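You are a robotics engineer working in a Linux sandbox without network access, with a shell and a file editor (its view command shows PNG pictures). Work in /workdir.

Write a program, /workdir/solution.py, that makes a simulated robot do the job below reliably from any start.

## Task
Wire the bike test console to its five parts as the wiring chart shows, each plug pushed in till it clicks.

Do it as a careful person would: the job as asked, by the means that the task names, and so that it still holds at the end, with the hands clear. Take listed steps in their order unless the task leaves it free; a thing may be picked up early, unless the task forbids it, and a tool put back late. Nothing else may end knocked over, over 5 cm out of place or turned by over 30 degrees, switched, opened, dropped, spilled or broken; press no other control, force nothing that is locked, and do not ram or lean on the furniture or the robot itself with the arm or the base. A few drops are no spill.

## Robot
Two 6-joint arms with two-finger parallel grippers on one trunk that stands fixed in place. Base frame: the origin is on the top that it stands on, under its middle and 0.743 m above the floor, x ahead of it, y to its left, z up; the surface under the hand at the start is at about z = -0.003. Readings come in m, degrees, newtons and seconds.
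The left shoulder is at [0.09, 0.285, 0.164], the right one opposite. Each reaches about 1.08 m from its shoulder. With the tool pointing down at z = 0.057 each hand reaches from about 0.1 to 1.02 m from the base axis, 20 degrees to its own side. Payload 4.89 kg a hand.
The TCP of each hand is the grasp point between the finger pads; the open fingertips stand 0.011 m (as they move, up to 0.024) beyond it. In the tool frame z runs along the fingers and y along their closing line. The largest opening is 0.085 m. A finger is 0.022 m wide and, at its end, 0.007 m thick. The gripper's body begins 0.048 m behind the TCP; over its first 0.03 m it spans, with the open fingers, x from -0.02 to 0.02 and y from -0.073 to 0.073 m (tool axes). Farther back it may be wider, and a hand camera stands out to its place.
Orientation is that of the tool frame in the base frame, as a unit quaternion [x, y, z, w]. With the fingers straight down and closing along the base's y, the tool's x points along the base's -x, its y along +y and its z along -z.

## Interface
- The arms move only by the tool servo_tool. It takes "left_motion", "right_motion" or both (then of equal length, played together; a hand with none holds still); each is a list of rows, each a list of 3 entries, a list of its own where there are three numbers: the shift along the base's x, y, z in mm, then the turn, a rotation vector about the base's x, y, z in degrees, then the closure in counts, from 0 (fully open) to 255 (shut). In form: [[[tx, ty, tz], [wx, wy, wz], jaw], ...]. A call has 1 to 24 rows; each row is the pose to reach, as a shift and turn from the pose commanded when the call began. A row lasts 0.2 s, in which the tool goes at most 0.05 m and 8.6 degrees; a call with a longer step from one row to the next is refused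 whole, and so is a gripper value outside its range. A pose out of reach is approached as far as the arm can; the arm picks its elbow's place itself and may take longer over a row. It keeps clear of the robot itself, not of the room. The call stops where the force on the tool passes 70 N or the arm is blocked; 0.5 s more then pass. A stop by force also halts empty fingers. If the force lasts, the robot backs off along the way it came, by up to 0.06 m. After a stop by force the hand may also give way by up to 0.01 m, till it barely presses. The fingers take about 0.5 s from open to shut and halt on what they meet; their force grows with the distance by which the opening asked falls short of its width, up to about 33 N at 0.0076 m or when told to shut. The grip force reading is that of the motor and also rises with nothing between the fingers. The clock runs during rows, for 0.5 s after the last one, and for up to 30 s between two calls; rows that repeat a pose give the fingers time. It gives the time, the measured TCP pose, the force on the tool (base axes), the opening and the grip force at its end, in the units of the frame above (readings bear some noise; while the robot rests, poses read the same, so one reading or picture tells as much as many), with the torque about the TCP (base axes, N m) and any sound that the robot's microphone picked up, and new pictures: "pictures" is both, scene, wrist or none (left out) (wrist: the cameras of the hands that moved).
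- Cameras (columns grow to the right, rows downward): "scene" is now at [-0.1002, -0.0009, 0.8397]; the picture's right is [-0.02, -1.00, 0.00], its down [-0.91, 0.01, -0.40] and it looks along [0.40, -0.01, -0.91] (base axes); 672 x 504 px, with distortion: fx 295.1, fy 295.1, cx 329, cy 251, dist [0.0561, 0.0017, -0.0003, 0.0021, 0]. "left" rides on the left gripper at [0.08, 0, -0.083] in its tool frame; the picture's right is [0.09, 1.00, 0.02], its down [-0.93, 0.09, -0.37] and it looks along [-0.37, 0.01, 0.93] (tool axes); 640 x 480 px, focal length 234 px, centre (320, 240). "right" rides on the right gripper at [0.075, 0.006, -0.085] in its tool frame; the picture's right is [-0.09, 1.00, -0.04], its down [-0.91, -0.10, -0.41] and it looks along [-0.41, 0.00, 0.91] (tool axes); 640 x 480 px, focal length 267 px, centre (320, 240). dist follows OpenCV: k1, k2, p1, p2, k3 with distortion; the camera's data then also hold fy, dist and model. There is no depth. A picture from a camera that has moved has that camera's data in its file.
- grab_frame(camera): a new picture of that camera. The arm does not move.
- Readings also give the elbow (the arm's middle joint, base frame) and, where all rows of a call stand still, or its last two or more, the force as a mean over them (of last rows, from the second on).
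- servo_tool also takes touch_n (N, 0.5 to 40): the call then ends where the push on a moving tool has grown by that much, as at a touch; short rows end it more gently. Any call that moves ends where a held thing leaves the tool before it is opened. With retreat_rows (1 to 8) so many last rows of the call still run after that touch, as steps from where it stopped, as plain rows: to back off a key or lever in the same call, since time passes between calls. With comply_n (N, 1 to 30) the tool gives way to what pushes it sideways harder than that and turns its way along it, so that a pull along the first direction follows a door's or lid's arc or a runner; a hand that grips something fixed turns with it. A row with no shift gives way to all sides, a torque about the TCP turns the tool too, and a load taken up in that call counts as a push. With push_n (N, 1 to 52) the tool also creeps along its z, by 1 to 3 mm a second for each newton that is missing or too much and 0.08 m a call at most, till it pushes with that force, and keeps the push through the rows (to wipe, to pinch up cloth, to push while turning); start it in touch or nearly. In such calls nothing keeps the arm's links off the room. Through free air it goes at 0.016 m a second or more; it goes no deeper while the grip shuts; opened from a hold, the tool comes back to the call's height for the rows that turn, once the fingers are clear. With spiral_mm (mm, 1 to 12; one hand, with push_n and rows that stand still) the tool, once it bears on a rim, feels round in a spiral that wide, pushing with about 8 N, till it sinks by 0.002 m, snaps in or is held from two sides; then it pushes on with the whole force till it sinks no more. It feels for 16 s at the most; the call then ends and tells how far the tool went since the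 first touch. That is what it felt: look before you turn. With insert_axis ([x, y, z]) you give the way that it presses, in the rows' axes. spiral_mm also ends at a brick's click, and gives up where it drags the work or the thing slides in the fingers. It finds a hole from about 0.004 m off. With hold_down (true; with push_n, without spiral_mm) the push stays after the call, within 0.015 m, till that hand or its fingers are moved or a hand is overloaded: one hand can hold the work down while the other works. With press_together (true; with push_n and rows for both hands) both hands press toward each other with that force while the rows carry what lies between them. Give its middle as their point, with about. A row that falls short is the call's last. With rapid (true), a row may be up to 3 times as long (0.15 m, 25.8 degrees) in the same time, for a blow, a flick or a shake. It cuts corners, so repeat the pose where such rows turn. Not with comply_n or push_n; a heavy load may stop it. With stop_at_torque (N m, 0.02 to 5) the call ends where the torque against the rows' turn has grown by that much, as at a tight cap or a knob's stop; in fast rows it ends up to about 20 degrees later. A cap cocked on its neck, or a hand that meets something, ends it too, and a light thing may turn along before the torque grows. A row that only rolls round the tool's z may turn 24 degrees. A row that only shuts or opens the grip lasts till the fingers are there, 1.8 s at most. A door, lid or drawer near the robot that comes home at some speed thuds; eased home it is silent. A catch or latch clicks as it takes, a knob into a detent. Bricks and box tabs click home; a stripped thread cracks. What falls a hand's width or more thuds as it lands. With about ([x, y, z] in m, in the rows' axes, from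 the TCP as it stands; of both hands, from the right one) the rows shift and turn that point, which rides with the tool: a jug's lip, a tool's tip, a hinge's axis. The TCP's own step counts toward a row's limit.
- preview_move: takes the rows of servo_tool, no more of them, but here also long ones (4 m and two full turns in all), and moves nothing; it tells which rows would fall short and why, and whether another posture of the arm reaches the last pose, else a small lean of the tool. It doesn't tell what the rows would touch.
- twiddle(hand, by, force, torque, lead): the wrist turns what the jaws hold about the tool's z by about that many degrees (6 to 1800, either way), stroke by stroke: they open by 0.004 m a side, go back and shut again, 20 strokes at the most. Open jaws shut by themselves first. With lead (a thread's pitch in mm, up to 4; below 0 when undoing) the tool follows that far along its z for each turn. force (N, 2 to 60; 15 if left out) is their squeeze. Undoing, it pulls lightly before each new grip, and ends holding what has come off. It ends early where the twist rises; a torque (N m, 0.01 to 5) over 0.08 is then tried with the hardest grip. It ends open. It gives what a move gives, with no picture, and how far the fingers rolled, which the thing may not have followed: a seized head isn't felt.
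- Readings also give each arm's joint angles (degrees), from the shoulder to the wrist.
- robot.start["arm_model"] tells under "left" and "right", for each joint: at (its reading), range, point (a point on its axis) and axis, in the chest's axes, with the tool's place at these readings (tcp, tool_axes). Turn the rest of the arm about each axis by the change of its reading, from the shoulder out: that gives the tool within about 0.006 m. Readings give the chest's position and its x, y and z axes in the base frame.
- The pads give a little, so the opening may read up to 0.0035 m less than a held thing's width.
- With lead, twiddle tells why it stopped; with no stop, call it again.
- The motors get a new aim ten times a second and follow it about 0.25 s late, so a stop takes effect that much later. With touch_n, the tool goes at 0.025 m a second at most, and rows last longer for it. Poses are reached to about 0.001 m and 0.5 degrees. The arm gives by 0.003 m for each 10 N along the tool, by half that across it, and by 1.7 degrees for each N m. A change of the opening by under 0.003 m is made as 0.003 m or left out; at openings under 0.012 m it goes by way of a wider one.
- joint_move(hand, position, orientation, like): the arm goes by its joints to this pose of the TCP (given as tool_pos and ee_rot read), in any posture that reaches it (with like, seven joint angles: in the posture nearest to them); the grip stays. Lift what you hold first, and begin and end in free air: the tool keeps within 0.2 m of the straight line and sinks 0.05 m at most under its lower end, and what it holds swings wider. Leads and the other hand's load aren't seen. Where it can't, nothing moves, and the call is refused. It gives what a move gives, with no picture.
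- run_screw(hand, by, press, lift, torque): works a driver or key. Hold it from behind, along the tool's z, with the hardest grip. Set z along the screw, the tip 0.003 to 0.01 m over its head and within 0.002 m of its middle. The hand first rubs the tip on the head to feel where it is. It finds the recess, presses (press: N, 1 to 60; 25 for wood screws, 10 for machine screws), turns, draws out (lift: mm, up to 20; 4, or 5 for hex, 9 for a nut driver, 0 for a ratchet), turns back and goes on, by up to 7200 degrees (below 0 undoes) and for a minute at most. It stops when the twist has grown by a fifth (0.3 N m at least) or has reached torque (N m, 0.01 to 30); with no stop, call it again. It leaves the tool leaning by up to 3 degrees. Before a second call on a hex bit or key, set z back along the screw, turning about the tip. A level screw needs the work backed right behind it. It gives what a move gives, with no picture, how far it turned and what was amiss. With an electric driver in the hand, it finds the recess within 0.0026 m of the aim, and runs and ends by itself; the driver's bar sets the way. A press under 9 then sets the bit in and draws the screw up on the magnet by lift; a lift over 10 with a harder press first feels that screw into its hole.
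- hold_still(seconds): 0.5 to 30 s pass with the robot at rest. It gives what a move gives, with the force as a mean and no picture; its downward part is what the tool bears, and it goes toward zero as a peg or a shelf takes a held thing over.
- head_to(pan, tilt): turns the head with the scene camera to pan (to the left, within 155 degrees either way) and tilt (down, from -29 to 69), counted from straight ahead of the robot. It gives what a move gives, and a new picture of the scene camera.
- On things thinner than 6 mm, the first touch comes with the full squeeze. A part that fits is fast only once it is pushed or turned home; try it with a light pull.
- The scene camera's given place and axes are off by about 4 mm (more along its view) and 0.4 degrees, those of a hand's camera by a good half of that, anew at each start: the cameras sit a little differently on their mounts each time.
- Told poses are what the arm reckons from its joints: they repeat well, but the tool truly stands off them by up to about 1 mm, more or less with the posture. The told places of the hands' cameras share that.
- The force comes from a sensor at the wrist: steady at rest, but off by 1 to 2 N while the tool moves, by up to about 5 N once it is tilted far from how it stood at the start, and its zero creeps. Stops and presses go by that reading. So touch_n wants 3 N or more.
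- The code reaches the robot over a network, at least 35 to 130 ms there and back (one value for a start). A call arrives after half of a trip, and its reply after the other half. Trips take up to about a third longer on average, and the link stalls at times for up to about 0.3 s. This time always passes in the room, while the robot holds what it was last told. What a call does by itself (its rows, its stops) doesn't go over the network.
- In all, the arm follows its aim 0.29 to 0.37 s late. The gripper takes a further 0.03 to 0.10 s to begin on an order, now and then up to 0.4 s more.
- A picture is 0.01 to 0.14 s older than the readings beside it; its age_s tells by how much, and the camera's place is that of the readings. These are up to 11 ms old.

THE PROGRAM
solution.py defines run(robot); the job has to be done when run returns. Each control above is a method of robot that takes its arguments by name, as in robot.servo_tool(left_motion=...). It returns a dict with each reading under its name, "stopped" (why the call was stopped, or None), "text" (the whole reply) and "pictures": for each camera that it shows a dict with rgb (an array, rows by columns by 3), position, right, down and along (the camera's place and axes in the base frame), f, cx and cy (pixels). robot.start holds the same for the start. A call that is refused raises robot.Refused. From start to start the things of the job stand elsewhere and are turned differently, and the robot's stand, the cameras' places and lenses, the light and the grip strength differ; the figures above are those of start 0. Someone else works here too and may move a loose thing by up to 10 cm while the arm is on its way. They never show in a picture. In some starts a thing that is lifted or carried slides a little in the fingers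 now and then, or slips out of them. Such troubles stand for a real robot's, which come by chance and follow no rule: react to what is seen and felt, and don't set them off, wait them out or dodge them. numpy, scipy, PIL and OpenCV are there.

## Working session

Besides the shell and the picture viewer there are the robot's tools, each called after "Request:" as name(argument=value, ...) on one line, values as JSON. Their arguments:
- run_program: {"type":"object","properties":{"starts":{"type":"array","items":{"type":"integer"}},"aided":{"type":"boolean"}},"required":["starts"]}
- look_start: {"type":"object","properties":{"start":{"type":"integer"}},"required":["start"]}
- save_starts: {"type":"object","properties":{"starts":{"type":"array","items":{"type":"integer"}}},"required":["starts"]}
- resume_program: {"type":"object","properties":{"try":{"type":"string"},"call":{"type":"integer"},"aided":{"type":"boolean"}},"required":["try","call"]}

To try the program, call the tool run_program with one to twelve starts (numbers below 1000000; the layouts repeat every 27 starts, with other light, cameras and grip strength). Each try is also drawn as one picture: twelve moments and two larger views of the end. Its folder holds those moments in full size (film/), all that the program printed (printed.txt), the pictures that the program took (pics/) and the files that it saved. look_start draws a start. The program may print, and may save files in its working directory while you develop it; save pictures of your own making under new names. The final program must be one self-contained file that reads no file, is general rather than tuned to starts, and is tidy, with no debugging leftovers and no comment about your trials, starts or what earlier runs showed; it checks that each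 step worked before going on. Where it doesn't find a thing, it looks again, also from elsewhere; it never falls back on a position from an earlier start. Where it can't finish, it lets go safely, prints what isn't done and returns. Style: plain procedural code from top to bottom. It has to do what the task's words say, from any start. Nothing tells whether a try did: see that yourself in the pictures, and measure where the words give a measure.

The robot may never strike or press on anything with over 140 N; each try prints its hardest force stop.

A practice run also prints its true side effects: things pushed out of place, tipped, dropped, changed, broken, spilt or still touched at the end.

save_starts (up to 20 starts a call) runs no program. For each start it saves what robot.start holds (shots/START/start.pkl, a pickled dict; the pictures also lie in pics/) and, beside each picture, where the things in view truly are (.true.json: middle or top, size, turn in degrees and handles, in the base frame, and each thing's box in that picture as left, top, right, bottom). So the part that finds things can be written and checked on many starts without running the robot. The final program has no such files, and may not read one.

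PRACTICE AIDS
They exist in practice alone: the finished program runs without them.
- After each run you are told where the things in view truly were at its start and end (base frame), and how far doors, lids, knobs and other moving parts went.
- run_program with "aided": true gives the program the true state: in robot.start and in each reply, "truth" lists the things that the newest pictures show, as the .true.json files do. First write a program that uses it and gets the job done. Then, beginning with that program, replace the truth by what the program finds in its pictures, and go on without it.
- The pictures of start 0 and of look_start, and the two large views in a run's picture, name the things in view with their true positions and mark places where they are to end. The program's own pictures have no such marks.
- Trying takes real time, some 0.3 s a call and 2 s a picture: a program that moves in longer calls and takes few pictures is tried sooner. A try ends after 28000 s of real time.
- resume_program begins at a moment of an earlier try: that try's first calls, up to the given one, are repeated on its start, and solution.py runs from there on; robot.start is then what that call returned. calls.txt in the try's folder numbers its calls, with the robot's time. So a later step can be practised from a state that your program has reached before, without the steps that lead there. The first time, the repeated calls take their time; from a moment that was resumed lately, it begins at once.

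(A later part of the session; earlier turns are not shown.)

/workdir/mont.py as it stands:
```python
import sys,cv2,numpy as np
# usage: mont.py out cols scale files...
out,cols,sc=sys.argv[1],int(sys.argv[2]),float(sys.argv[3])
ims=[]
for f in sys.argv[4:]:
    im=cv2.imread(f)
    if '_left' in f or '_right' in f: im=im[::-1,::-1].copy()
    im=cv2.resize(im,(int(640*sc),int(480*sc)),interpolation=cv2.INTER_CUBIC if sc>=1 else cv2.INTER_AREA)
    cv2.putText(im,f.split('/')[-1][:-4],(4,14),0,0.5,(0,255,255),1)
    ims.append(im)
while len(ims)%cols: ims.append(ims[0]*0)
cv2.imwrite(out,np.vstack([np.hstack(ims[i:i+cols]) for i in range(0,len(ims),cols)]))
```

View /workdir/view/a.png

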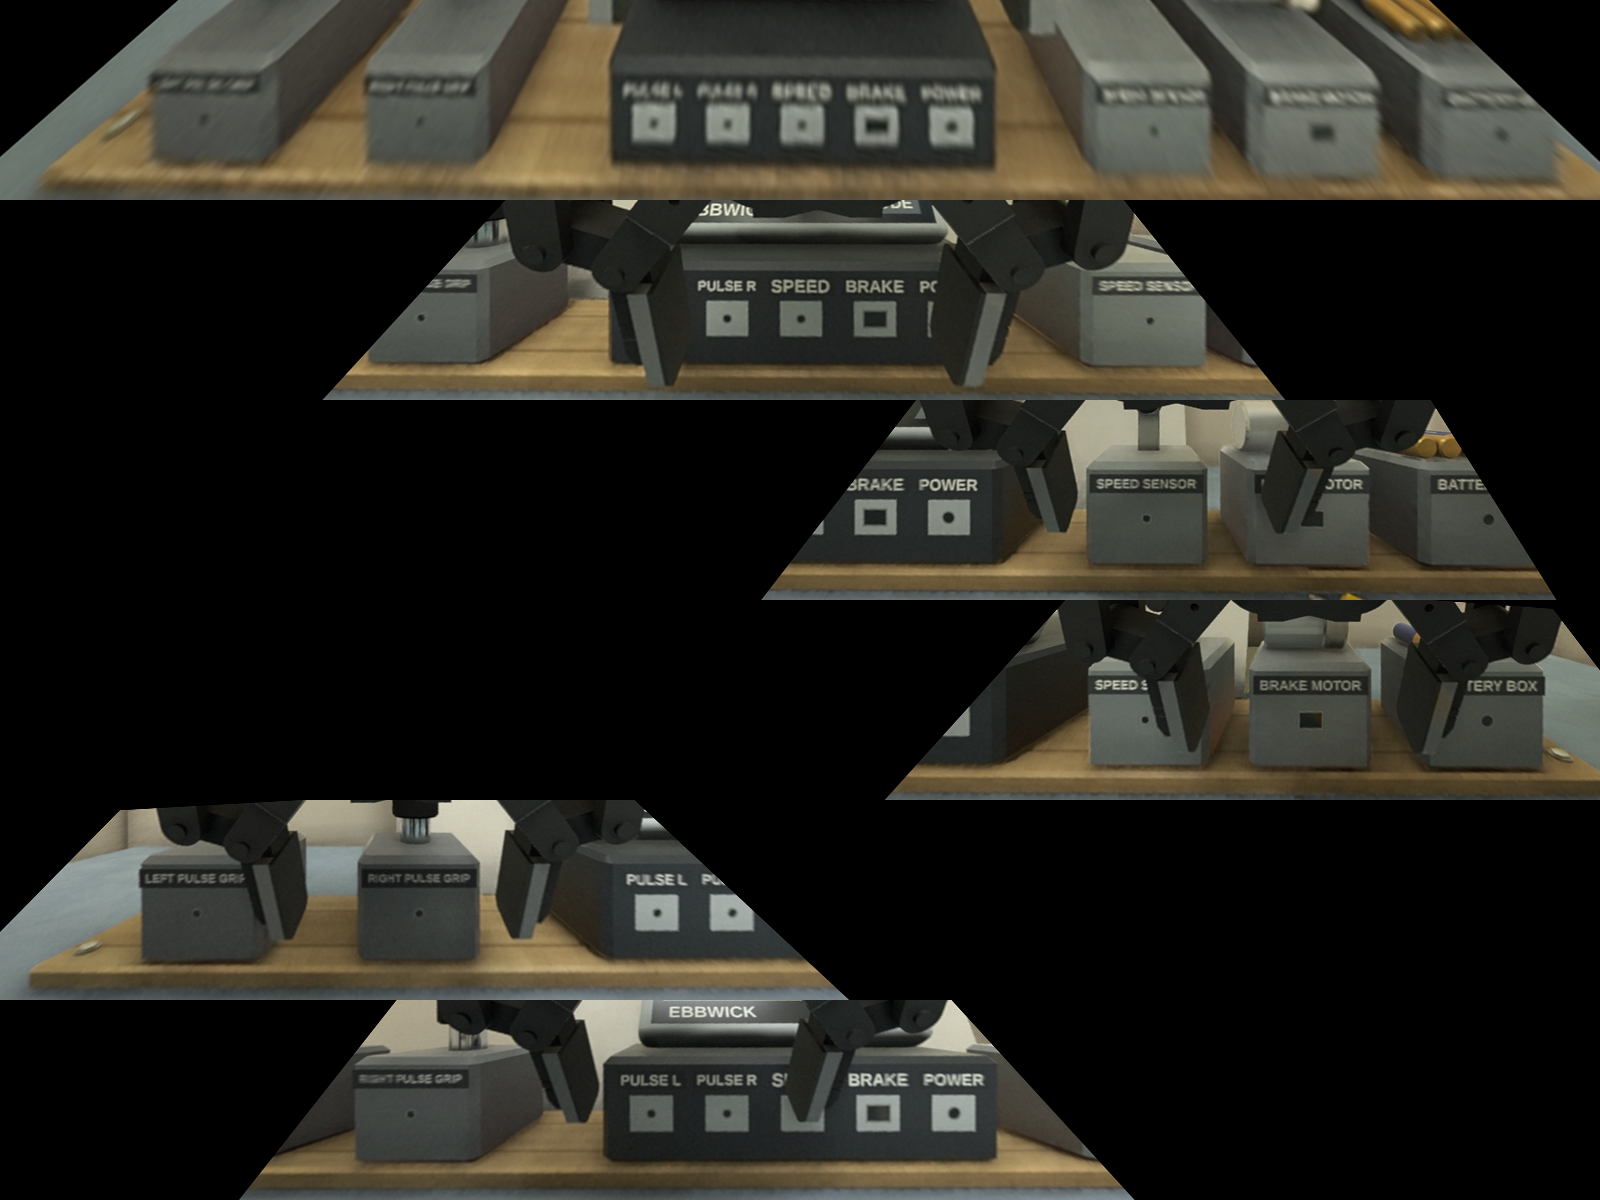

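```bash
cd /workdir && cat > base0.py <<'EOF'
import numpy as np, pickle
from scipy.spatial.transform import Rotation as Rot
np.set_printoptions(precision=4,suppress=True,linewidth=200)
DOWN=np.diag([-1.,1,-1])
S={'cmd':{},'jaw':{'left':0,'right':0}}
def ori(yaw,lean=0):
    return Rot.from_euler('z',yaw,degrees=True).as_matrix()@Rot.from_euler('y',-lean,degrees=True).as_matrix()@DOWN
def meas(hand):
    r=S['r']; return np.array(r[hand+'_tool_pos']),Rot.from_quat(r[hand+'_ee_rot']).as_matrix()
def extra(r):
    return [l for l in r['text'].split('\n') if not l.startswith(('left','right','chest','head','clock'))]
def go(robot,hand,p,R,jaw=None,pictures='none',step=0.04,hold=1,**kw):
    if jaw is None: jaw=S['jaw'][hand]
    S['jaw'][hand]=jaw
    p0,R0=S['cmd'].get(hand) or meas(hand)
    d=np.array(p)-p0; w=Rot.from_matrix(R@R0.T).as_rotvec(degrees=True)
    n=int(max(1,np.ceil(np.linalg.norm(d)/step),np.ceil(np.linalg.norm(w)/8)))
    rows=[[list(d*1000*(i+1)/n),list(w*(i+1)/n),jaw] for i in range(n)]
    rows+=rows[-1:]*hold
    r=robot.servo_tool(**{hand+'_motion':rows},pictures=pictures,**kw)
    S['r']=r; S['cmd'][hand]=(np.array(p,float),R)
    q,Q=meas(hand)
    if r['stopped'] or kw: S['cmd'][hand]=None
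    print(hand,np.round(p,4),'err',np.round((q-p)*1000,1),np.round(Rot.from_matrix(Q@R.T).as_rotvec(degrees=True),1),r['stopped'],'F',r[hand+'_contact_force'],r[hand+'_finger_gap'],r[hand+'_grip_force'],r['clock'],extra(r))
    return r
EOF
cat base0.py > solution.py; cat >> solution.py <<'EOF'
def run(robot):
    S['r']=robot.start
    yaw=-11.0
    n=np.array([np.cos(np.radians(yaw)),np.sin(np.radians(yaw)),0]); l=np.array([-n[1],n[0],0]); z=np.array([0,0,1.])
    go(robot,'right',[0.36,-0.35,0.35],ori(0))
    h='left'
    R=ori(-5,10); a=np.array([np.cos(np.radians(-5)),np.sin(np.radians(-5)),0])
    g=np.array([0.275,0.053,0.0035])-0.009*a
    p=g-R[:,2]*0.0202
    go(robot,h,[0.4,0.3,0.25],R,jaw=170)
    go(robot,h,p+0.05*z,R,pictures='wrist')
    for i in range(4): go(robot,h,p+0.05*z,R)
    for i in range(6): go(robot,h,p+0.05*z+0.0003*i*l,R)
    print(robot.preview_move(left_motion=[[[0,-300,0],[0,0,0],0],[[0,-450,0],[0,0,0],0],[[-100,-450,0],[0,0,0],0],[[0,300,0],[0,0,0],0]]))
    go(robot,h,p+0.01*z,R,pictures='wrist')
    r=go(robot,h,p-0.01*z,R,step=0.002,touch_n=4,pictures='wrist')
    print(r)
    q,_=meas(h)
    go(robot,h,q+0.002*z,R)
    go(robot,h,q+0.002*z,R)
    r=go(robot,h,q+0.002*z,R,jaw=255,pictures='wrist')
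    q,Q=meas(h)
    t=[t for t in r['truth'] if t['name']=='blue plug']; print(t)
    tip=Q.T@(g+0.03*a-q); tip[1]=0; print('tip',tip)
    go(robot,h,q+0.04*z,R,pictures='wrist')
    R=ori(yaw,10); s=np.array([0.4035,0.066,0.036])
    go(robot,h,s-0.02*n-R@tip,R,pictures='wrist')
    r=go(robot,h,s-0.005*n-R@tip,R,pictures='wrist')
    print([t for t in r['truth'] if t['name']=='blue plug'])
    r=go(robot,h,s+0.02*n-R@tip,R,pictures='wrist',step=0.002,touch_n=4)
    print([t for t in r['truth'] if t['name']=='blue plug'])
    q,Q=meas(h)
    r=go(robot,h,q,Q,pictures='wrist',push_n=25,spiral_mm=4,insert_axis=list(n))
    print(r['text'])
    print([t for t in r['truth'] if t['name']=='blue plug'])
    q,Q=meas(h)
    r=go(robot,h,q,Q,jaw=180,pictures='wrist')
    r=go(robot,h,q+0.04*z-0.01*n,Q,pictures='wrist')
    print([t for t in r['truth'] if t['name']=='blue plug'])
EOF
```

```text
(no output)
```

Request:
run_program(starts=[0], aided=true)

```text
start 0: the program ran to its end; ended at 39 s after 26 calls; force stops 0; side effects: none; picture: runs/003_start0/film.png
truly, at the start (base frame, m): red lead middle [0.278, 0.323, -0.001]; red plug middle [0.428, 0.386, 0.003], turned -64.0 degrees; red plug middle [0.335, 0.306, 0.003], turned -47.0 degrees; blue lead middle [0.164, 0.104, 0.001]; blue plug middle [0.268, 0.125, 0.003], turned -104.0 degrees; blue plug middle [0.275, 0.053, 0.003], turned -95.0 degrees; yellow lead middle [0.173, -0.257, -0.001]; yellow plug middle [0.31, -0.249, 0.004], turned -59.0 degrees; yellow plug middle [0.248, -0.307, 0.003], turned -107.0 degrees; green lead middle [0.125, 0.201, 0.0]; green plug middle [0.211, 0.237, 0.003], turned -100.0 degrees; green plug middle [0.266, 0.146, 0.004], turned -94.0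 degrees; white lead middle [0.179, -0.064, -0.001]; white plug middle [0.291, -0.071, 0.003], turned -98.0 degrees; white plug middle [0.288, -0.098, 0.003], turned -104.0 degrees; wiring chart middle [0.591, -0.013, 0.211], turned -101.0 degrees
truly, at the end (base frame, m): red lead middle [0.278, 0.323, -0.001]; red plug middle [0.428, 0.386, 0.003], turned -64.0 degrees; red plug middle [0.335, 0.306, 0.003], turned -47.0 degrees; blue lead middle [0.227, 0.101, 0.01]; blue plug middle [0.268, 0.125, 0.003], turned -106.0 degrees; blue plug middle [0.391, 0.068, 0.037], turned -101.0 degrees; yellow lead middle [0.173, -0.257, -0.001]; yellow plug middle [0.31, -0.249, 0.004], turned -59.0 degrees; yellow plug middle [0.248, -0.307, 0.003], turned -107.0 degrees; green lead middle [0.125, 0.2, 0.0]; green plug middle [0.212, 0.237, 0.003], turned -99.0 degrees; green plug middle [0.266, 0.146, 0.004], turned -96.0 degrees; white lead middle [0.179, -0.064, -0.001]; white plug middle [0.291, -0.071, 0.003], turned -98.0 degrees; white plug middle [0.288, -0.098, 0.003], turned -104.0 degrees; wiring chart middle [0.591, -0.013, 0.211], turned -101.0 degrees
.042], 'yaw': -106.0, 'tilt': 90, 'foot_top_z': [-0.003, 0.01]}, {'name': 'blue plug', 'centre': [0.381, 0.07, 0.036], 'size': [0.013, 0.013, 0.042], 'yaw': -101.0, 'tilt': 90, 'foot_top_z': [0.03, 0.043]}]
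left [0.3684 0.0727 0.0568] err [12.1 -3.2  1.6] [-0.   4.4  0.1] stopped in row 2 (left hand): it sank and bears again, or is held from two sides; the commanded pose is now the measured one F [-1.1, -0.5, -0.5] 0.0131 32.6 36.0 ['the left tool went since the first touch: [0.0102, -0.0021, 0.0011]', 'stopped in row 2 (left hand): it sank and bears again, or is held from two sides; the commanded pose is now the measured one']
clock: 36.0
left_tool_pos: [0.3805, 0.0695, 0.0584]
left_ee_rot: [0.097, 0.994, -0.014, 0.05]
left_contact_force: [-1.1, -0.5, -0.5]
left_mean force: [-10.89, 0.74, 0.88]
left_moment: [0.0, -0.05, -0.04]
left_finger_gap: 0.0131
left_grip_force: 32.6
left_joint angles: [31.8, 9.9, 0.0, 128.6, 144.3, 91.2, 20.6]
left_elbow: [0.1188, 0.3757, 0.5831]
right_tool_pos: [0.36, -0.3494, 0.3503]
right_ee_rot: [0.0, 1.0, 0.0, 0.001]
right_contact_force: [-0.4, 0.4, -0.3]
right_mean force: [-0.4, 0.35, -0.08]
right_moment: [-0.02, -0.05, 0.01]
right_finger_gap: 0.0851
right_grip_force: 0.1
right_joint angles: [-12.5, -29.7, 0.0, 111.0, 81.4, 90.0, -12.5]
right_elbow: [-0.1439, -0.3681, 0.533]
left joints allow a turn about the tool's z of: [190.0, -150.0]
the left tool went since the first touch: [0.0102, -0.0021, 0.0011]
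chest position: [0.0001, 0.0, 0.1639]
chest axes: [[1.0, -0.0001, 0.0], [0.0001, 1.0, 0.0], [0.0, 0.0, 1.0]]
head pan, tilt: [-0.9, 66.1]
stopped in row 2 (left hand): it sank and bears again, or is held from two sides; the commanded pose is now the measured one
[{'name': 'blue plug', 'centre': [0.268, 0.125, 0.003], 'size': [0.013, 0.013, 0.042], 'yaw': -106.0, 'tilt': 90, 'foot_top_z': [-0.003, 0.01]}, {'name': 'blue plug', 'centre': [0.391, 0.068, 0.038], 'size': [0.013, 0.013, 0.042], 'yaw': -101.0, 'tilt': 88, 'foot_top_z': [0.03, 0.045]}]
left [0.3805 0.0695 0.0584] err [0. 0. 0.] [0. 0. 0.] None F [-0.6, -0.3, -0.2] 0.0253 0.0 37.2 []
left [0.3707 0.0714 0.0984] err [-0.3  0.6  0.6] [0. 0. 0.] None F [0.0, -0.2, -0.4] 0.0253 0.1 38.5 []
[{'name': 'blue plug', 'centre': [0.268, 0.125, 0.003], 'size': [0.013, 0.013, 0.042], 'yaw': -106.0, 'tilt': 90, 'foot_top_z': [-0.003, 0.01]}, {'name': 'blue plug', 'centre': [0.391, 0.068, 0.037], 'size': [0.013, 0.013, 0.042], 'yaw': -101.0, 'tilt': 89, 'foot_top_z': [0.03, 0.045]}]
```

```bash
cd /workdir; head -14 runs/003_start0/printed.txt | cut -c1-1500; grep -n "^left \[" runs/003_start0/printed.txt | tail -12| cut -c1-400; grep -o "'[a-z_ ]*':" runs/003_start0/printed.txt | sort -u | tr '\n' ' '; ls runs/003_start0/pics; python3 mont.py view/a.png 3 0.85 $(ls runs/003_start0/pics/*left.png | tail -9)
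```

```text
right [ 0.36 -0.35  0.35] err [-0.3  0.7  0.1] [ 0.  -0.1  0. ] None F [-0.3, 0.3, -0.3] 0.0851 0.0 2.5 []
left [0.4  0.3  0.25] err [-0.3  0.4  0.5] [-0.1 -0.1  0. ] None F [0.4, -0.3, 0.0] 0.0285 0.0 4.7 []
left [0.2625 0.0541 0.0734] err [-0.6  0.6  0.5] [-0.  0.  0.] None F [-0.2, 0.1, 0.1] 0.0285 0.1 7.4 []
left [0.2625 0.0541 0.0734] err [-0.4  0.6  0.6] [-0.1  0.   0. ] None F [0.1, 0.2, -0.1] 0.0285 0.0 8.4 []
left [0.2625 0.0541 0.0734] err [-0.4  0.6  0.6] [-0.1  0.   0. ] None F [-0.2, 0.0, 0.0] 0.0285 0.0 9.5 []
left [0.2625 0.0541 0.0734] err [-0.4  0.6  0.6] [-0.1  0.   0. ] None F [0.1, 0.0, -0.1] 0.0285 0.1 10.6 []
left [0.2625 0.0541 0.0734] err [-0.4  0.6  0.6] [-0.1  0.   0. ] None F [-0.2, 0.1, 0.3] 0.0285 0.2 11.6 []
left [0.2625 0.0541 0.0734] err [-0.4  0.6  0.6] [-0.1  0.   0. ] None F [-0.1, 0.1, 0.1] 0.0285 0.0 12.7 []
left [0.2626 0.0544 0.0734] err [-0.5  0.3  0.6] [-0.1  0.   0. ] None F [0.2, 0.1, -0.1] 0.0285 0.0 13.7 []
left [0.2627 0.0547 0.0734] err [-0.6  0.   0.6] [-0.1  0.   0. ] None F [0.0, 0.0, -0.2] 0.0285 0.1 14.8 []
left [0.2627 0.055  0.0734] err [-0.3  0.6  0.5] [-0.1  0.   0. ] None F [0.1, 0.1, -0.2] 0.0285 0.1 15.8 []
left [0.2628 0.0553 0.0734] err [-0.5  0.3  0.4] [-0.1  0.   0. ] None F [0.0, 0.0, -0.1] 0.0285 0.2 16.9 []
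left [0.2628 0.0556 0.0734] err [0.3 0.  0.5] [-0.1  0.   0. ] None F [0.0, 0.0, -0.1] 0.0285 0.1 17.9 []
{'stopped': None, 'text': 'left hand would fall short: row 1, 2, 3, 4 (row 1: the arm would meet the other arm; short by 0.021 m and 0.0 degrees; no clear posture reaches the last pose from here; it does with the tool turned by [1.0, 15.0, 0.0] degrees about the base axes)', 'left hand would fall short': 'row 1, 2, 3, 4 (row 1: the arm would meet the other arm; short by 0.021 m and 0.0 degrees; no clear posture reaches the last pose from here; it does with the tool turned by [1.0, 15.0, 0.0] degrees about the base axes)', 'truth': [{'name': 'red lead', 'centre': [0.278, 0.323, -0.001], 'corners': [[0.402, 0.374, 0.003], [0.305, 0.39, -0.001], [0.206, 0.303, -0.001], [0.265, 0.236, -0.001]], 'top_z': 0.003}, {'name': 'red plug', 'centre': [0.428, 0.386, 0.003], 'size': [0.013, 0.013, 0.042], 'yaw': -64.0, 'tilt': 90, 'foot_top_z': [-0.003, 0.01]}, {'name': 'red plug', 'centre': [0.335, 0.306, 0.003], 'size': [0.013, 0.013, 0.042], 'yaw': -47.0, 'tilt': 90, 'foot_top_z': [-0.003, 0.01]}, {'name': 'blue lead', 'centre': [0.164, 0.104, 0.001], 'corners': [[0.247, 0.056, 0.003], [0.206, 0.179, 0.004], [0.116, 0.147, 0.003], [0.135, 0.034, -0.001]], 'top_z': 0.004}, {'name': 'blue plug', 'centre': [0.268, 0.125, 0.003], 'size': [0.013, 0.013, 0.042], 'yaw': -104.0, 'tilt': 90, 'foot_top_z': [-0.003, 0.01]}, {'name': 'blue plug', 'centre': [0.275, 0.053, 0.003], 'size': [0.013, 0.013, 0.042], 'yaw': -95.0, 'tilt': 90, 'foot_top_z': [-0.003, 0.01]}, {'name': 'yellow lead', 'centre': 
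15:left [0.2625 0.0541 0.0334] err [0.1 0.1 0.2] [-0.1  0.   0. ] None F [0.3, -0.2, 0.2] 0.0285 0.1 19.2 []
16:left [0.2625 0.0541 0.0134] err [-0.   0.1  8.1] [-0.  0.  0.] stopped in row 9 (left hand): the force on the tool changed by as much as was asked; the commanded pose now lies on the row's line, as far along as the tool got F [0.2, -0.4, 0.4] 0.0285 0.0 21.5 ["stopped in row 9 (left hand): the force on the tool changed by as much as was asked; the commanded pose now lies on the row's line, as f
66:left [0.2625 0.0542 0.0235] err [0.1 0.  0.2] [-0.1  0.   0. ] None F [0.1, -0.4, -0.3] 0.0285 0.1 22.8 []
67:left [0.2625 0.0542 0.0235] err [0.1 0.  0.2] [-0.1  0.   0. ] None F [0.3, -0.5, -0.4] 0.0285 0.0 23.8 []
68:left [0.2625 0.0542 0.0235] err [0.1 0.  0.2] [-0.1  0.   0. ] None F [0.3, -0.3, -0.1] 0.0131 32.6 25.1 []
71:left [0.2626 0.0542 0.0637] err [-0.2  0.2  0.3] [-0.1  0.   0. ] None F [0.2, -0.2, -0.7] 0.0131 32.6 26.4 []
72:left [0.351  0.0762 0.0562] err [0.4 0.1 0.4] [-0.2 -0.1 -0.3] None F [-0.2, -0.3, -0.3] 0.0131 33.0 27.8 []
73:left [0.3657 0.0733 0.0562] err [-0.3  0.5  0.7] [-0.1 -0.1 -0.2] None F [-0.3, -0.2, -0.1] 0.0131 33.0 28.9 []
75:left [0.3903 0.0686 0.0562] err [-21.9   4.1   0.6] [-0.2 -0.1 -0.3] stopped in row 4 (left hand): the force on the tool changed by as much as was asked; the commanded pose now lies on the row's line, as far along as the tool got F [-0.2, -0.6, -0.2] 0.0131 32.8 30.3 ["stopped in row 4 (left hand): the force on the tool changed by as much as was asked; the commanded pose now lies on the row's l
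77:left [0.3684 0.0727 0.0568] err [12.1 -3.2  1.6] [-0.   4.4  0.1] stopped in row 2 (left hand): it sank and bears again, or is held from two sides; the commanded pose is now the measured one F [-1.1, -0.5, -0.5] 0.0131 32.6 36.0 ['the left tool went since the first touch: [0.0102, -0.0021, 0.0011]', 'stopped in row 2 (left hand): it sank and bears again, or is held from two sides; the commanded
104:left [0.3805 0.0695 0.0584] err [0. 0. 0.] [0. 0. 0.] None F [-0.6, -0.3, -0.2] 0.0253 0.0 37.2 []
105:left [0.3707 0.0714 0.0984] err [-0.3  0.6  0.6] [0. 0. 0.] None F [0.0, -0.2, -0.4] 0.0253 0.1 38.5 []
'age_s': 'along': 'centre': 'chest axes': 'chest position': 'clock': 'corners': 'cx': 'cy': 'down': 'f': 'foot_top_z': 'left hand would fall short': 'left': 'left_contact_force': 'left_ee_rot': 'left_elbow': 'left_finger_gap': 'left_grip_force': 'left_joint angles': 'left_moment': 'left_tool_pos': 'name': 'pictures': 'position': 'rgb': 'right': 'right_contact_force': 'right_ee_rot': 'right_elbow': 'right_finger_gap': 'right_grip_force': 'right_joint angles': 'right_moment': 'right_tool_pos': 'size': 'stopped': 'text': 'tilt': 'top_z': 'truth': 'yaw': 000_left.json
000_left.png
000_right.json
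000_right.png
000_scene.json
000_scene.png
003_left.json
003_left.png
018_left.json
018_left.png
019_left.json
019_left.png
023_left.json
023_left.png
024_left.json
024_left.png
025_left.json
025_left.png
026_left.json
026_left.png
028_left.json
028_left.png
029_left.json
029_left.png
031_left.json
031_left.png
032_left.json
032_left.png
```

View /workdir/view/a.png

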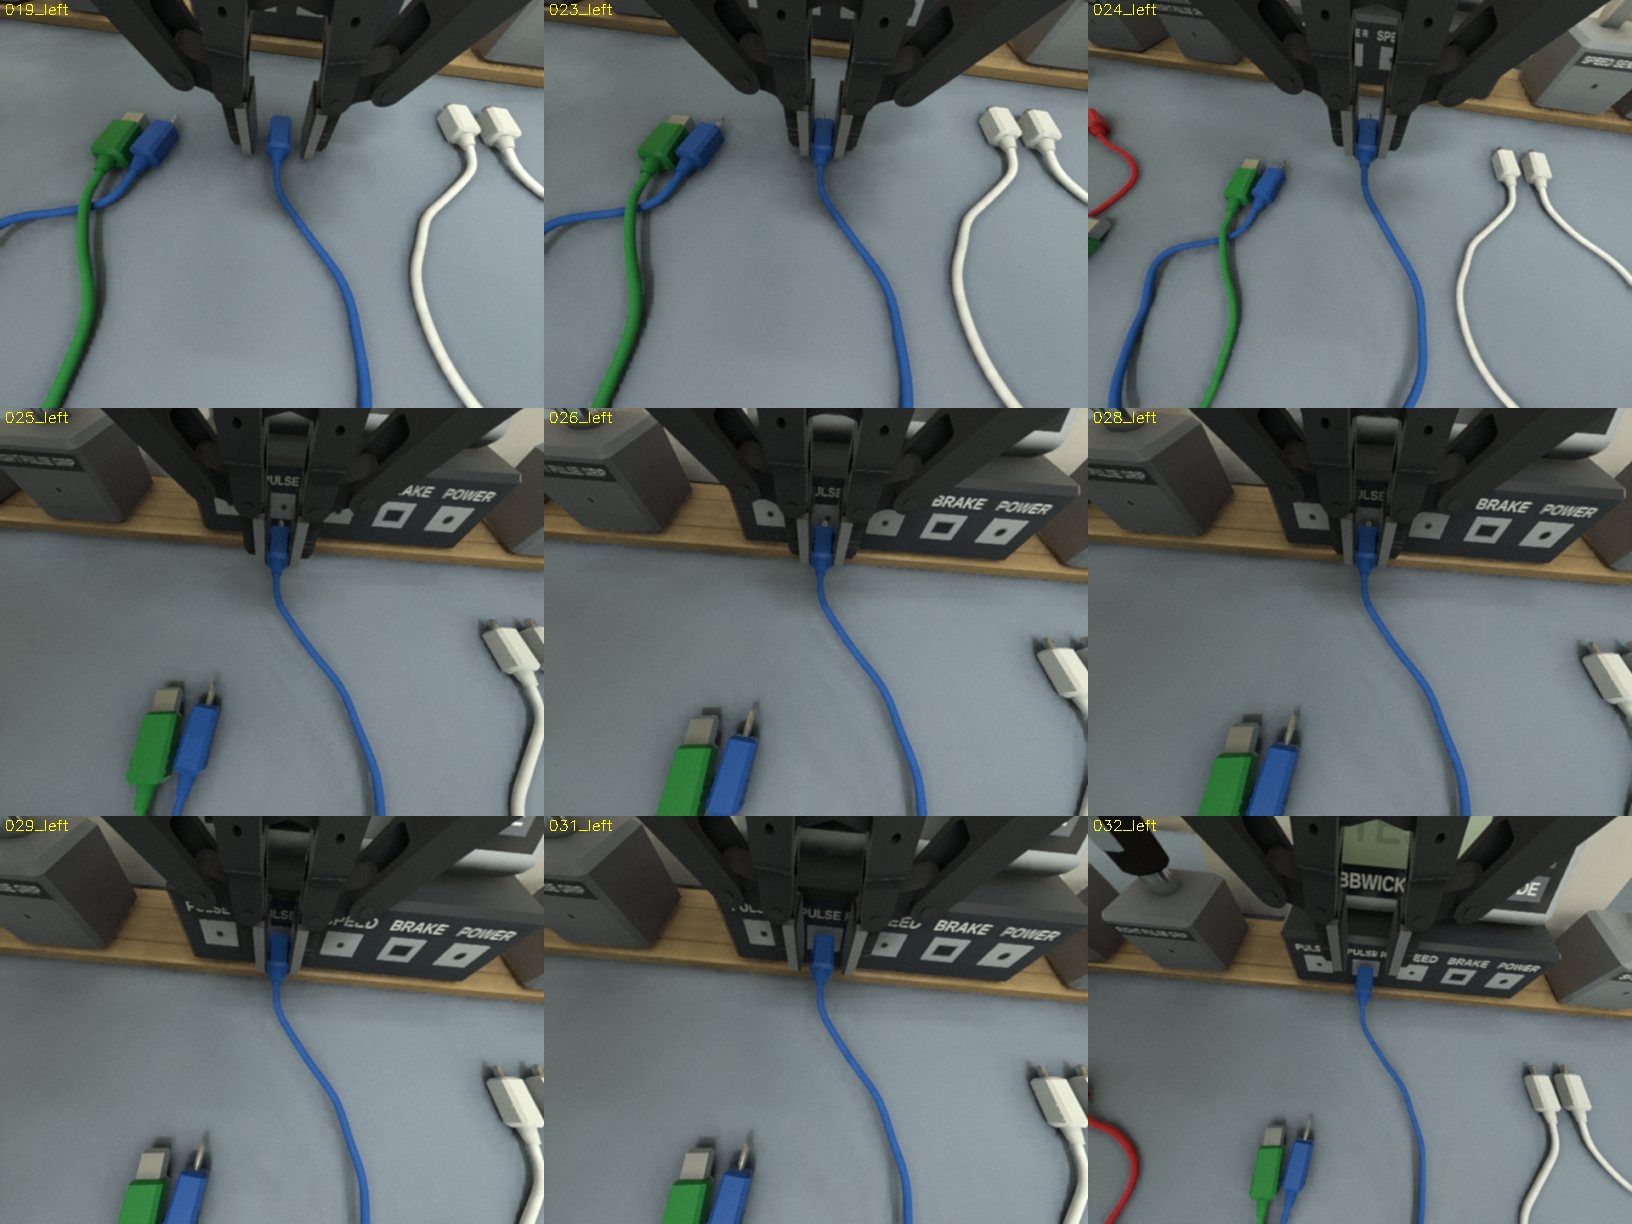

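```bash
cd /workdir && cat runs/003_start0/calls.txt | tail -9; cat base0.py > solution.py; cat >> solution.py <<'EOF'
def run(robot):
    S['r']=robot.start
    yaw=-11.0
    n=np.array([np.cos(np.radians(yaw)),np.sin(np.radians(yaw)),0]); l=np.array([-n[1],n[0],0]); z=np.array([0,0,1.])
    go(robot,'right',[0.36,-0.35,0.35],ori(0))
    h='left'
    R=ori(-5,10); a=np.array([np.cos(np.radians(-5)),np.sin(np.radians(-5)),0])
    g=np.array([0.275,0.053,0.0035])-0.009*a
    p=g-R[:,2]*0.0202
    go(robot,h,[0.4,0.3,0.25],R,jaw=170)
    go(robot,h,p+0.05*z,R)
    go(robot,h,p,R)
    r=go(robot,h,p,R,jaw=255)
    q,Q=meas(h)
    tip=Q.T@(g+0.03*a-q); tip[1]=0; print('tip',tip)
    go(robot,h,q+0.04*z,R)
    R=ori(yaw,10); s=np.array([0.4035,0.066,0.036])
    go(robot,h,s-0.02*n-R@tip,R)
    for d in np.arange(-5,24,1.):
        r=go(robot,h,s+d/1000*n-R@tip,R,pictures='wrist' if d%4==0 else 'none')
        q,Q=meas(h); e=(q+Q@tip-s)*1000; F=np.array(r[h+'_mean force'])
        print('   >>',d,np.round([e@n,e@l,e[2]],1),np.round([F@n,F@l,F[2]],1),r[h+'_moment'],[(t['centre'],t['tilt']) for t in r['truth'] if t['name']=='blue plug'][-1],extra(r))
        if r['stopped'] or F@n<-50: break
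    q,Q=meas(h)
    r=go(robot,h,q,Q,jaw=180,pictures='wrist')
    r=go(robot,h,q+0.04*z-0.01*n,Q,pictures='wrist')
    print([t for t in r['truth'] if t['name']=='blue plug'])
EOF
```

```text
18 23.8 s servo_tool
19 25.1 s servo_tool
20 26.4 s servo_tool
21 27.8 s servo_tool
22 28.9 s servo_tool
23 30.3 s servo_tool
24 36.0 s servo_tool
25 37.2 s servo_tool
26 38.5 s servo_tool
```

Request:
run_program(starts=[0], aided=true)

```text
start 0: the program crashed; ended at 13 s after 8 calls; force stops 0; side effects: ct blue lead b is still touched; picture: runs/004_start0/film.png
truly, at the start (base frame, m): red lead middle [0.278, 0.323, -0.001]; red plug middle [0.428, 0.386, 0.003], turned -64.0 degrees; red plug middle [0.335, 0.306, 0.003], turned -47.0 degrees; blue lead middle [0.164, 0.104, 0.001]; blue plug middle [0.268, 0.125, 0.003], turned -104.0 degrees; blue plug middle [0.275, 0.053, 0.003], turned -95.0 degrees; yellow lead middle [0.173, -0.257, -0.001]; yellow plug middle [0.31, -0.249, 0.004], turned -59.0 degrees; yellow plug middle [0.248, -0.307, 0.003], turned -107.0 degrees; green lead middle [0.125, 0.201, 0.0]; green plug middle [0.211, 0.237, 0.003], turned -100.0 degrees; green plug middle [0.266, 0.146, 0.004], turned -94.0 degrees; white lead middle [0.179, -0.064, -0.001]; white plug middle [0.291, -0.071, 0.003], turned -98.0 degrees; white plug middle [0.288, -0.098, 0.003], turned -104.0 degrees; wiring chart middle [0.591, -0.013, 0.211], turned -101.0 degrees
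truly, at the end (base frame, m): red lead middle [0.278, 0.323, -0.001]; red plug middle [0.428, 0.386, 0.003], turned -64.0 degrees; red plug middle [0.335, 0.306, 0.003], turned -47.0 degrees; blue lead middle [0.22, 0.104, 0.009]; blue plug middle [0.268, 0.125, 0.003], turned -106.0 degrees; blue plug middle [0.378, 0.072, 0.036], turned -101.0 degrees; yellow lead middle [0.173, -0.257, -0.001]; yellow plug middle [0.31, -0.249, 0.004], turned -59.0 degrees; yellow plug middle [0.248, -0.307, 0.003], turned -107.0 degrees; green lead middle [0.125, 0.2, 0.0]; green plug middle [0.212, 0.237, 0.003], turned -99.0 degrees; green plug middle [0.266, 0.146, 0.004], turned -96.0 degrees; white lead middle [0.179, -0.064, -0.001]; white plug middle [0.291, -0.071, 0.003], turned -98.0 degrees; white plug middle [0.288, -0.098, 0.003], turned -104.0 degrees; wiring chart middle [0.591, -0.013, 0.211], turned -101.0 degrees
right [ 0.36 -0.35  0.35] err [0.1 0.6 0.1] [ 0.  -0.1  0. ] None F [-0.3, 0.4, -0.5] 0.0851 0.0 2.5 []
left [0.4  0.3  0.25] err [-0.2  0.4 -0.1] [-0.  -0.1  0. ] None F [0.4, -0.3, -0.1] 0.0285 0.0 4.7 []
left [0.2625 0.0541 0.0734] err [-0.5  0.7  0. ] [-0.  -0.1  0. ] None F [-0.1, 0.0, 0.1] 0.0285 0.1 7.4 []
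left [0.2625 0.0541 0.0234] err [-0.3  0.4 -0.2] [-0.1  0.   0. ] None F [-0.1, 0.0, 0.3] 0.0285 0.1 8.6 []
left [0.2625 0.0541 0.0234] err [-0.3  0.4 -0.1] [-0.1 -0.1  0. ] None F [0.1, -0.3, 0.4] 0.0131 32.9 9.9 []
tip [-0.0299  0.      0.0254]
left [0.2622 0.0545 0.0633] err [ 0.   0.3 -0.3] [-0.  0.  0.] None F [0.2, -0.1, -0.6] 0.0131 32.7 10.9 []
left [0.3506 0.0763 0.0559] err [-0.3  0.6  0.1] [-0.1 -0.1  0.1] None F [-0.3, -0.4, -0.3] 0.0131 33.5 12.4 []
left [0.3654 0.0734 0.0559] err [-0.1  0.2  0. ] [-0.1 -0.1  0.1] None F [-0.2, -0.2, -0.3] 0.0131 32.9 13.5 []
Traceback (most recent call last):
  File "solution.py", line 46, in run
    q,Q=meas(h); e=(q+Q@tip-s)*1000; F=np.array(r[h+'_mean force'])
                                                ~^^^^^^^^^^^^^^^^^
KeyError: 'left_mean force'
```

```bash
cd /workdir; grep '>>' runs/004_start0/printed.txt | cut -c1-250
```

```text
(no output)
```

```bash
cd /workdir && python3 - <<'EOF'
s=open('solution.py').read()
s=s.replace("_mean force","_contact_force")
s=s.replace("    for d in np.arange(-5,24,1.):","""    for dl,dz in [(0,0),(1,0),(2,0),(3,0),(-1,0),(-2,0),(-3,0),(0,1),(0,2),(0,3),(0,-1),(0,-2),(0,-3)]:
        o=(dl*l+dz*z)/1000
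        go(robot,h,s+o-0.006*n-R@tip,R)
        r=go(robot,h,s+o+0.008*n-R@tip,R,step=0.001,touch_n=4)
        q,Q=meas(h); e=(q+Q@tip-s)*1000; F=np.array(r[h+'_contact_force'])
        print('   >>',dl,dz,np.round([e@n,e@l,e[2]],1),np.round([F@n,F@l,F[2]],1),r[h+'_moment'],r['stopped'])
    go(robot,h,s-0.02*n-R@tip,R)
    for d in np.arange(-5,24,1.):""")
open('solution.py','w').write(s)
EOF
```

```text
(no output)
```

Request:
run_program(starts=[0], aided=true)

```text
start 0: the program ran to its end; ended at 85 s after 65 calls; force stops 0; side effects: none; picture: runs/005_start0/film.png
truly, at the start (base frame, m): red lead middle [0.278, 0.323, -0.001]; red plug middle [0.428, 0.386, 0.003], turned -64.0 degrees; red plug middle [0.335, 0.306, 0.003], turned -47.0 degrees; blue lead middle [0.164, 0.104, 0.001]; blue plug middle [0.268, 0.125, 0.003], turned -104.0 degrees; blue plug middle [0.275, 0.053, 0.003], turned -95.0 degrees; yellow lead middle [0.173, -0.257, -0.001]; yellow plug middle [0.31, -0.249, 0.004], turned -59.0 degrees; yellow plug middle [0.248, -0.307, 0.003], turned -107.0 degrees; green lead middle [0.125, 0.201, 0.0]; green plug middle [0.211, 0.237, 0.003], turned -100.0 degrees; green plug middle [0.266, 0.146, 0.004], turned -94.0 degrees; white lead middle [0.179, -0.064, -0.001]; white plug middle [0.291, -0.071, 0.003], turned -98.0 degrees; white plug middle [0.288, -0.098, 0.003], turned -104.0 degrees; wiring chart middle [0.591, -0.013, 0.211], turned -101.0 degrees
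truly, at the end (base frame, m): red lead middle [0.278, 0.323, -0.001]; red plug middle [0.428, 0.386, 0.003], turned -64.0 degrees; red plug middle [0.335, 0.306, 0.003], turned -47.0 degrees; blue lead middle [0.228, 0.101, 0.009]; blue plug middle [0.268, 0.126, 0.003], turned -106.0 degrees; blue plug middle [0.393, 0.067, 0.037], turned -101.0 degrees; yellow lead middle [0.173, -0.257, -0.001]; yellow plug middle [0.31, -0.249, 0.004], turned -59.0 degrees; yellow plug middle [0.248, -0.307, 0.003], turned -107.0 degrees; green lead middle [0.125, 0.2, 0.0]; green plug middle [0.212, 0.237, 0.003], turned -99.0 degrees; green plug middle [0.267, 0.146, 0.004], turned -96.0 degrees; white lead middle [0.179, -0.064, -0.001]; white plug middle [0.291, -0.071, 0.003], turned -98.0 degrees; white plug middle [0.288, -0.098, 0.003], turned -104.0 degrees; wiring chart middle [0.591, -0.013, 0.211], turned -101.0 degrees
73.5 []
   >> 14.0 [10.7 -1.6  1.2] [-13.6  -1.7   4.5] [0.0, 0.09, -0.02] ([0.393, 0.067, 0.037], 90) []
left [0.3851 0.0696 0.0559] err [-4.4 -0.6  1.3] [ 0.3  0.3 -0.3] None F [-16.4, 1.3, 4.9] 0.0131 32.4 74.5 []
   >> 15.0 [10.7 -1.5  1.1] [-16.3  -1.9   4.9] [0.02, 0.09, 0.01] ([0.393, 0.067, 0.037], 90) []
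left [0.3861 0.0694 0.0559] err [-5.4 -0.4  1.3] [ 0.3  0.4 -0.3] None F [-19.9, 1.8, 5.8] 0.0131 32.9 75.6 []
   >> 16.0 [10.7 -1.5  1. ] [-19.9  -2.    5.8] [-0.02, 0.08, 0.03] ([0.393, 0.067, 0.037], 90) []
left [0.387  0.0692 0.0559] err [-6.2 -0.2  1.4] [ 0.3  0.5 -0.3] None F [-23.0, 1.9, 6.2] 0.0131 33.1 76.6 []
   >> 17.0 [10.7 -1.5  1.1] [-22.9  -2.5   6.2] [0.02, 0.12, 0.05] ([0.393, 0.067, 0.037], 90) []
left [0.388  0.069  0.0559] err [-7.1 -0.2  1.3] [ 0.5  0.7 -0.3] None F [-26.3, 5.4, 6.9] 0.0131 33.1 77.7 []
   >> 18.0 [10.8 -1.6  0.8] [-26.8   0.3   6.9] [0.06, 0.17, 0.07] ([0.393, 0.067, 0.037], 90) []
left [0.389  0.0688 0.0559] err [-8.  -0.   1.2] [ 0.5  1.  -0.3] None F [-28.5, 5.4, 7.8] 0.0131 33.0 78.7 []
   >> 19.0 [10.8 -1.6  0.6] [-29.   -0.1   7.8] [0.09, 0.27, 0.07] ([0.393, 0.067, 0.037], 90) []
left [0.39   0.0686 0.0559] err [-8.8  0.2  1.2] [ 0.5  1.2 -0.3] None F [-31.1, 5.4, 8.7] 0.0131 32.7 79.8 []
   >> 20.0 [10.9 -1.6  0.5] [-31.6  -0.6   8.7] [0.09, 0.36, 0.08] ([0.393, 0.067, 0.037], 90) []
left [0.391  0.0684 0.0559] err [-9.7  0.6  1.2] [ 0.5  1.4 -0.3] None F [-33.9, 5.2, 9.6] 0.0131 33.2 80.9 []
   >> 21.0 [10.9 -1.3  0.3] [-34.3  -1.4   9.6] [0.13, 0.43, 0.09] ([0.393, 0.067, 0.037], 90) []
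left [0.392  0.0682 0.0559] err [-10.6   0.8   1.2] [ 0.5  1.4 -0.3] None F [-33.8, 5.4, 9.5] 0.0131 33.1 81.9 []
   >> 22.0 [11.  -1.3  0.3] [-34.2  -1.1   9.5] [0.08, 0.44, 0.08] ([0.393, 0.067, 0.037], 90) []
left [0.3929 0.0681 0.0559] err [-11.3   0.9   1.1] [ 0.6  1.8 -0.3] None F [-36.3, 5.2, 10.3] 0.0131 32.4 83.0 []
   >> 23.0 [11.  -1.3  0. ] [-36.6  -1.8  10.3] [0.14, 0.6, 0.1] ([0.393, 0.067, 0.037], 90) []
left [0.3816 0.069  0.057 ] err [ 0.3 -0.6  0.6] [ 0.3 -0.3  0. ] None F [0.6, -0.3, 0.0] 0.0253 0.2 84.0 []
left [0.3718 0.0709 0.097 ] err [ 0.8 -0.4  0.2] [ 0.3 -0.3  0. ] None F [0.2, -0.4, -0.6] 0.0253 0.1 85.3 []
[{'name': 'blue plug', 'centre': [0.268, 0.126, 0.003], 'size': [0.013, 0.013, 0.042], 'yaw': -106.0, 'tilt': 90, 'foot_top_z': [-0.003, 0.01]}, {'name': 'blue plug', 'centre': [0.393, 0.067, 0.037], 'size': [0.013, 0.013, 0.042], 'yaw': -101.0, 'tilt': 90, 'foot_top_z': [0.03, 0.044]}]
```

```bash
cd /workdir; grep '>>' runs/005_start0/printed.txt | cut -c1-170
```

```text
   >> 0 0 [-2.6  0.2 -0. ] [-0.7 -0.1 -0.1] [-0.03, -0.02, -0.02] stopped in row 6 (left hand): the force on the tool changed by as much as was asked; the commanded pose 
   >> 1 0 [-2.8  1.1  0.5] [-0.4 -0.3 -0.4] [0.0, -0.02, -0.01] stopped in row 6 (left hand): the force on the tool changed by as much as was asked; the commanded pose no
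   >> 2 0 [-2.7  2.2 -0.3] [-0.2 -0.5 -0.5] [0.03, 0.05, -0.02] stopped in row 7 (left hand): the force on the tool changed by as much as was asked; the commanded pose no
   >> 3 0 [-2.8  2.7 -0.6] [-0.5 -0.2  0. ] [0.0, 0.01, -0.02] stopped in row 7 (left hand): the force on the tool changed by as much as was asked; the commanded pose now
   >> -1 0 [-1.7 -1.3  0.6] [-0.2 -0.1 -0.1] [-0.01, -0.01, -0.03] stopped in row 7 (left hand): the force on the tool changed by as much as was asked; the commanded pose
   >> -2 0 [-1.7 -2.1  0.5] [-0.1 -0.   0. ] [0.01, 0.01, 0.02] stopped in row 7 (left hand): the force on the tool changed by as much as was asked; the commanded pose no
   >> -3 0 [-2.8 -3.3 -0.7] [-0.7 -0.   0. ] [-0.03, 0.02, 0.0] stopped in row 7 (left hand): the force on the tool changed by as much as was asked; the commanded pose no
   >> 0 1 [-1.6 -0.6  1.2] [-0.4 -2.1 -0.4] [0.03, 0.04, -0.06] stopped in row 8 (left hand): the force on the tool changed by as much as was asked; the commanded pose no
   >> 0 2 [-2.6  0.9  1.4] [-0.1 -0.7 -0.1] [0.03, 0.03, -0.03] stopped in row 6 (left hand): the force on the tool changed by as much as was asked; the commanded pose no
   >> 0 3 [-2.5 -0.5  3. ] [-0.4 -0.8 -0.7] [0.04, 0.04, 0.0] stopped in row 7 (left hand): the force on the tool changed by as much as was asked; the commanded pose now 
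   >> 0 -1 [-2.7  0.8 -0.7] [-0.5 -0.4 -0.3] [0.01, -0.01, -0.02] stopped in row 6 (left hand): the force on the tool changed by as much as was asked; the commanded pose 
   >> 0 -2 [-2.9 -0.2 -2.1] [-0.2 -0.4 -0.2] [0.04, -0.01, 0.01] stopped in row 6 (left hand): the force on the tool changed by as much as was asked; the commanded pose n
   >> 0 -3 [-2.8 -0.4 -3. ] [-0.5 -0.4  0.1] [0.0, 0.02, -0.03] stopped in row 6 (left hand): the force on the tool changed by as much as was asked; the commanded pose no
   >> -5.0 [-4.9 -0.4 -0.2] [0.1 0.1 0.1] [-0.04, 0.03, -0.01] ([0.378, 0.071, 0.036], 90) []
   >> -4.0 [-3.9 -0.1  0.9] [ 0.3 -0.4 -0.3] [0.03, 0.04, -0.04] ([0.379, 0.071, 0.037], 90) []
   >> -3.0 [-2.9  0.1  0.8] [ 0.2  0.  -0.4] [-0.04, 0.02, -0.03] ([0.38, 0.071, 0.037], 90) []
   >> -2.0 [-2.4 -0.1  0.4] [-1.1 -0.6 -0.4] [-0.04, 0.02, -0.04] ([0.381, 0.071, 0.037], 90) []
   >> -1.0 [-2.1 -0.3  0.5] [-3.1 -1.   0.5] [-0.05, 0.05, -0.06] ([0.381, 0.071, 0.037], 90) []
   >> 0.0 [-1.9 -0.6  0.6] [-5.7 -2.1  1. ] [-0.07, 0.07, -0.07] ([0.381, 0.07, 0.037], 90) []
   >> 1.0 [ 0.1 -1.   1. ] [-5.5 -3.   3. ] [-0.1, -0.04, -0.12] ([0.383, 0.069, 0.037], 90) []
   >> 2.0 [ 0.7 -1.1  0.9] [-5.9 -1.7  3. ] [-0.04, 0.01, -0.06] ([0.384, 0.069, 0.037], 90) []
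   >> 3.0 [ 1.1 -1.2  1. ] [-6.8 -1.3  3.3] [-0.04, 0.01, -0.06] ([0.384, 0.069, 0.037], 90) []
   >> 4.0 [ 1.6 -1.2  1. ] [-8.4 -1.6  3.9] [-0.04, 0.05, -0.07] ([0.384, 0.069, 0.037], 90) []
   >> 5.0 [ 4.2 -1.3  1.2] [-5.8 -2.3  3.4] [-0.06, -0.02, -0.08] ([0.387, 0.068, 0.037], 90) []
   >> 6.0 [ 4.2 -1.3  1.2] [-5.9 -2.3  3.4] [-0.07, -0.04, -0.08] ([0.387, 0.068, 0.037], 90) []
   >> 7.0 [ 4.8 -1.3  0.8] [-8.3 -1.6  4.2] [-0.06, 0.0, -0.08] ([0.387, 0.068, 0.037], 90) []
   >> 8.0 [ 5.2 -1.3  0.8] [-11.4  -1.9   4.8] [-0.05, 0.02, -0.07] ([0.388, 0.068, 0.037], 90) []
   >> 9.0 [ 5.4 -1.3  0.8] [-12.2  -2.    5.1] [-0.03, 0.08, -0.06] ([0.388, 0.068, 0.037], 90) []
   >> 10.0 [ 6.1 -1.1  0.8] [-14.3  -2.1   5.2] [-0.02, 0.12, -0.08] ([0.389, 0.068, 0.037], 90) []
   >> 11.0 [ 6.3 -1.1  0.8] [-15.6  -1.6   5.7] [-0.09, 0.14, -0.08] ([0.389, 0.068, 0.037], 90) []
   >> 12.0 [ 9.2 -1.4  1. ] [-11.3  -1.3   3.9] [-0.04, 0.04, -0.06] ([0.392, 0.068, 0.037], 90) ['heard: snap']
   >> 13.0 [ 9.7 -1.4  1. ] [-11.6  -1.1   4. ] [-0.06, 0.05, -0.07] ([0.392, 0.067, 0.037], 90) []
   >> 14.0 [10.7 -1.6  1.2] [-13.6  -1.7   4.5] [0.0, 0.09, -0.02] ([0.393, 0.067, 0.037], 90) []
   >> 15.0 [10.7 -1.5  1.1] [-16.3  -1.9   4.9] [0.02, 0.09, 0.01] ([0.393, 0.067, 0.037], 90) []
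   >> 16.0 [10.7 -1.5  1. ] [-19.9  -2.    5.8] [-0.02, 0.08, 0.03] ([0.393, 0.067, 0.037], 90) []
   >> 17.0 [10.7 -1.5  1.1] [-22.9  -2.5   6.2] [0.02, 0.12, 0.05] ([0.393, 0.067, 0.037], 90) []
   >> 18.0 [10.8 -1.6  0.8] [-26.8   0.3   6.9] [0.06, 0.17, 0.07] ([0.393, 0.067, 0.037], 90) []
   >> 19.0 [10.8 -1.6  0.6] [-29.   -0.1   7.8] [0.09, 0.27, 0.07] ([0.393, 0.067, 0.037], 90) []
   >> 20.0 [10.9 -1.6  0.5] [-31.6  -0.6   8.7] [0.09, 0.36, 0.08] ([0.393, 0.067, 0.037], 90) []
   >> 21.0 [10.9 -1.3  0.3] [-34.3  -1.4   9.6] [0.13, 0.43, 0.09] ([0.393, 0.067, 0.037], 90) []
   >> 22.0 [11.  -1.3  0.3] [-34.2  -1.1   9.5] [0.08, 0.44, 0.08] ([0.393, 0.067, 0.037], 90) []
   >> 23.0 [11.  -1.3  0. ] [-36.6  -1.8  10.3] [0.14, 0.6, 0.1] ([0.393, 0.067, 0.037], 90) []
```

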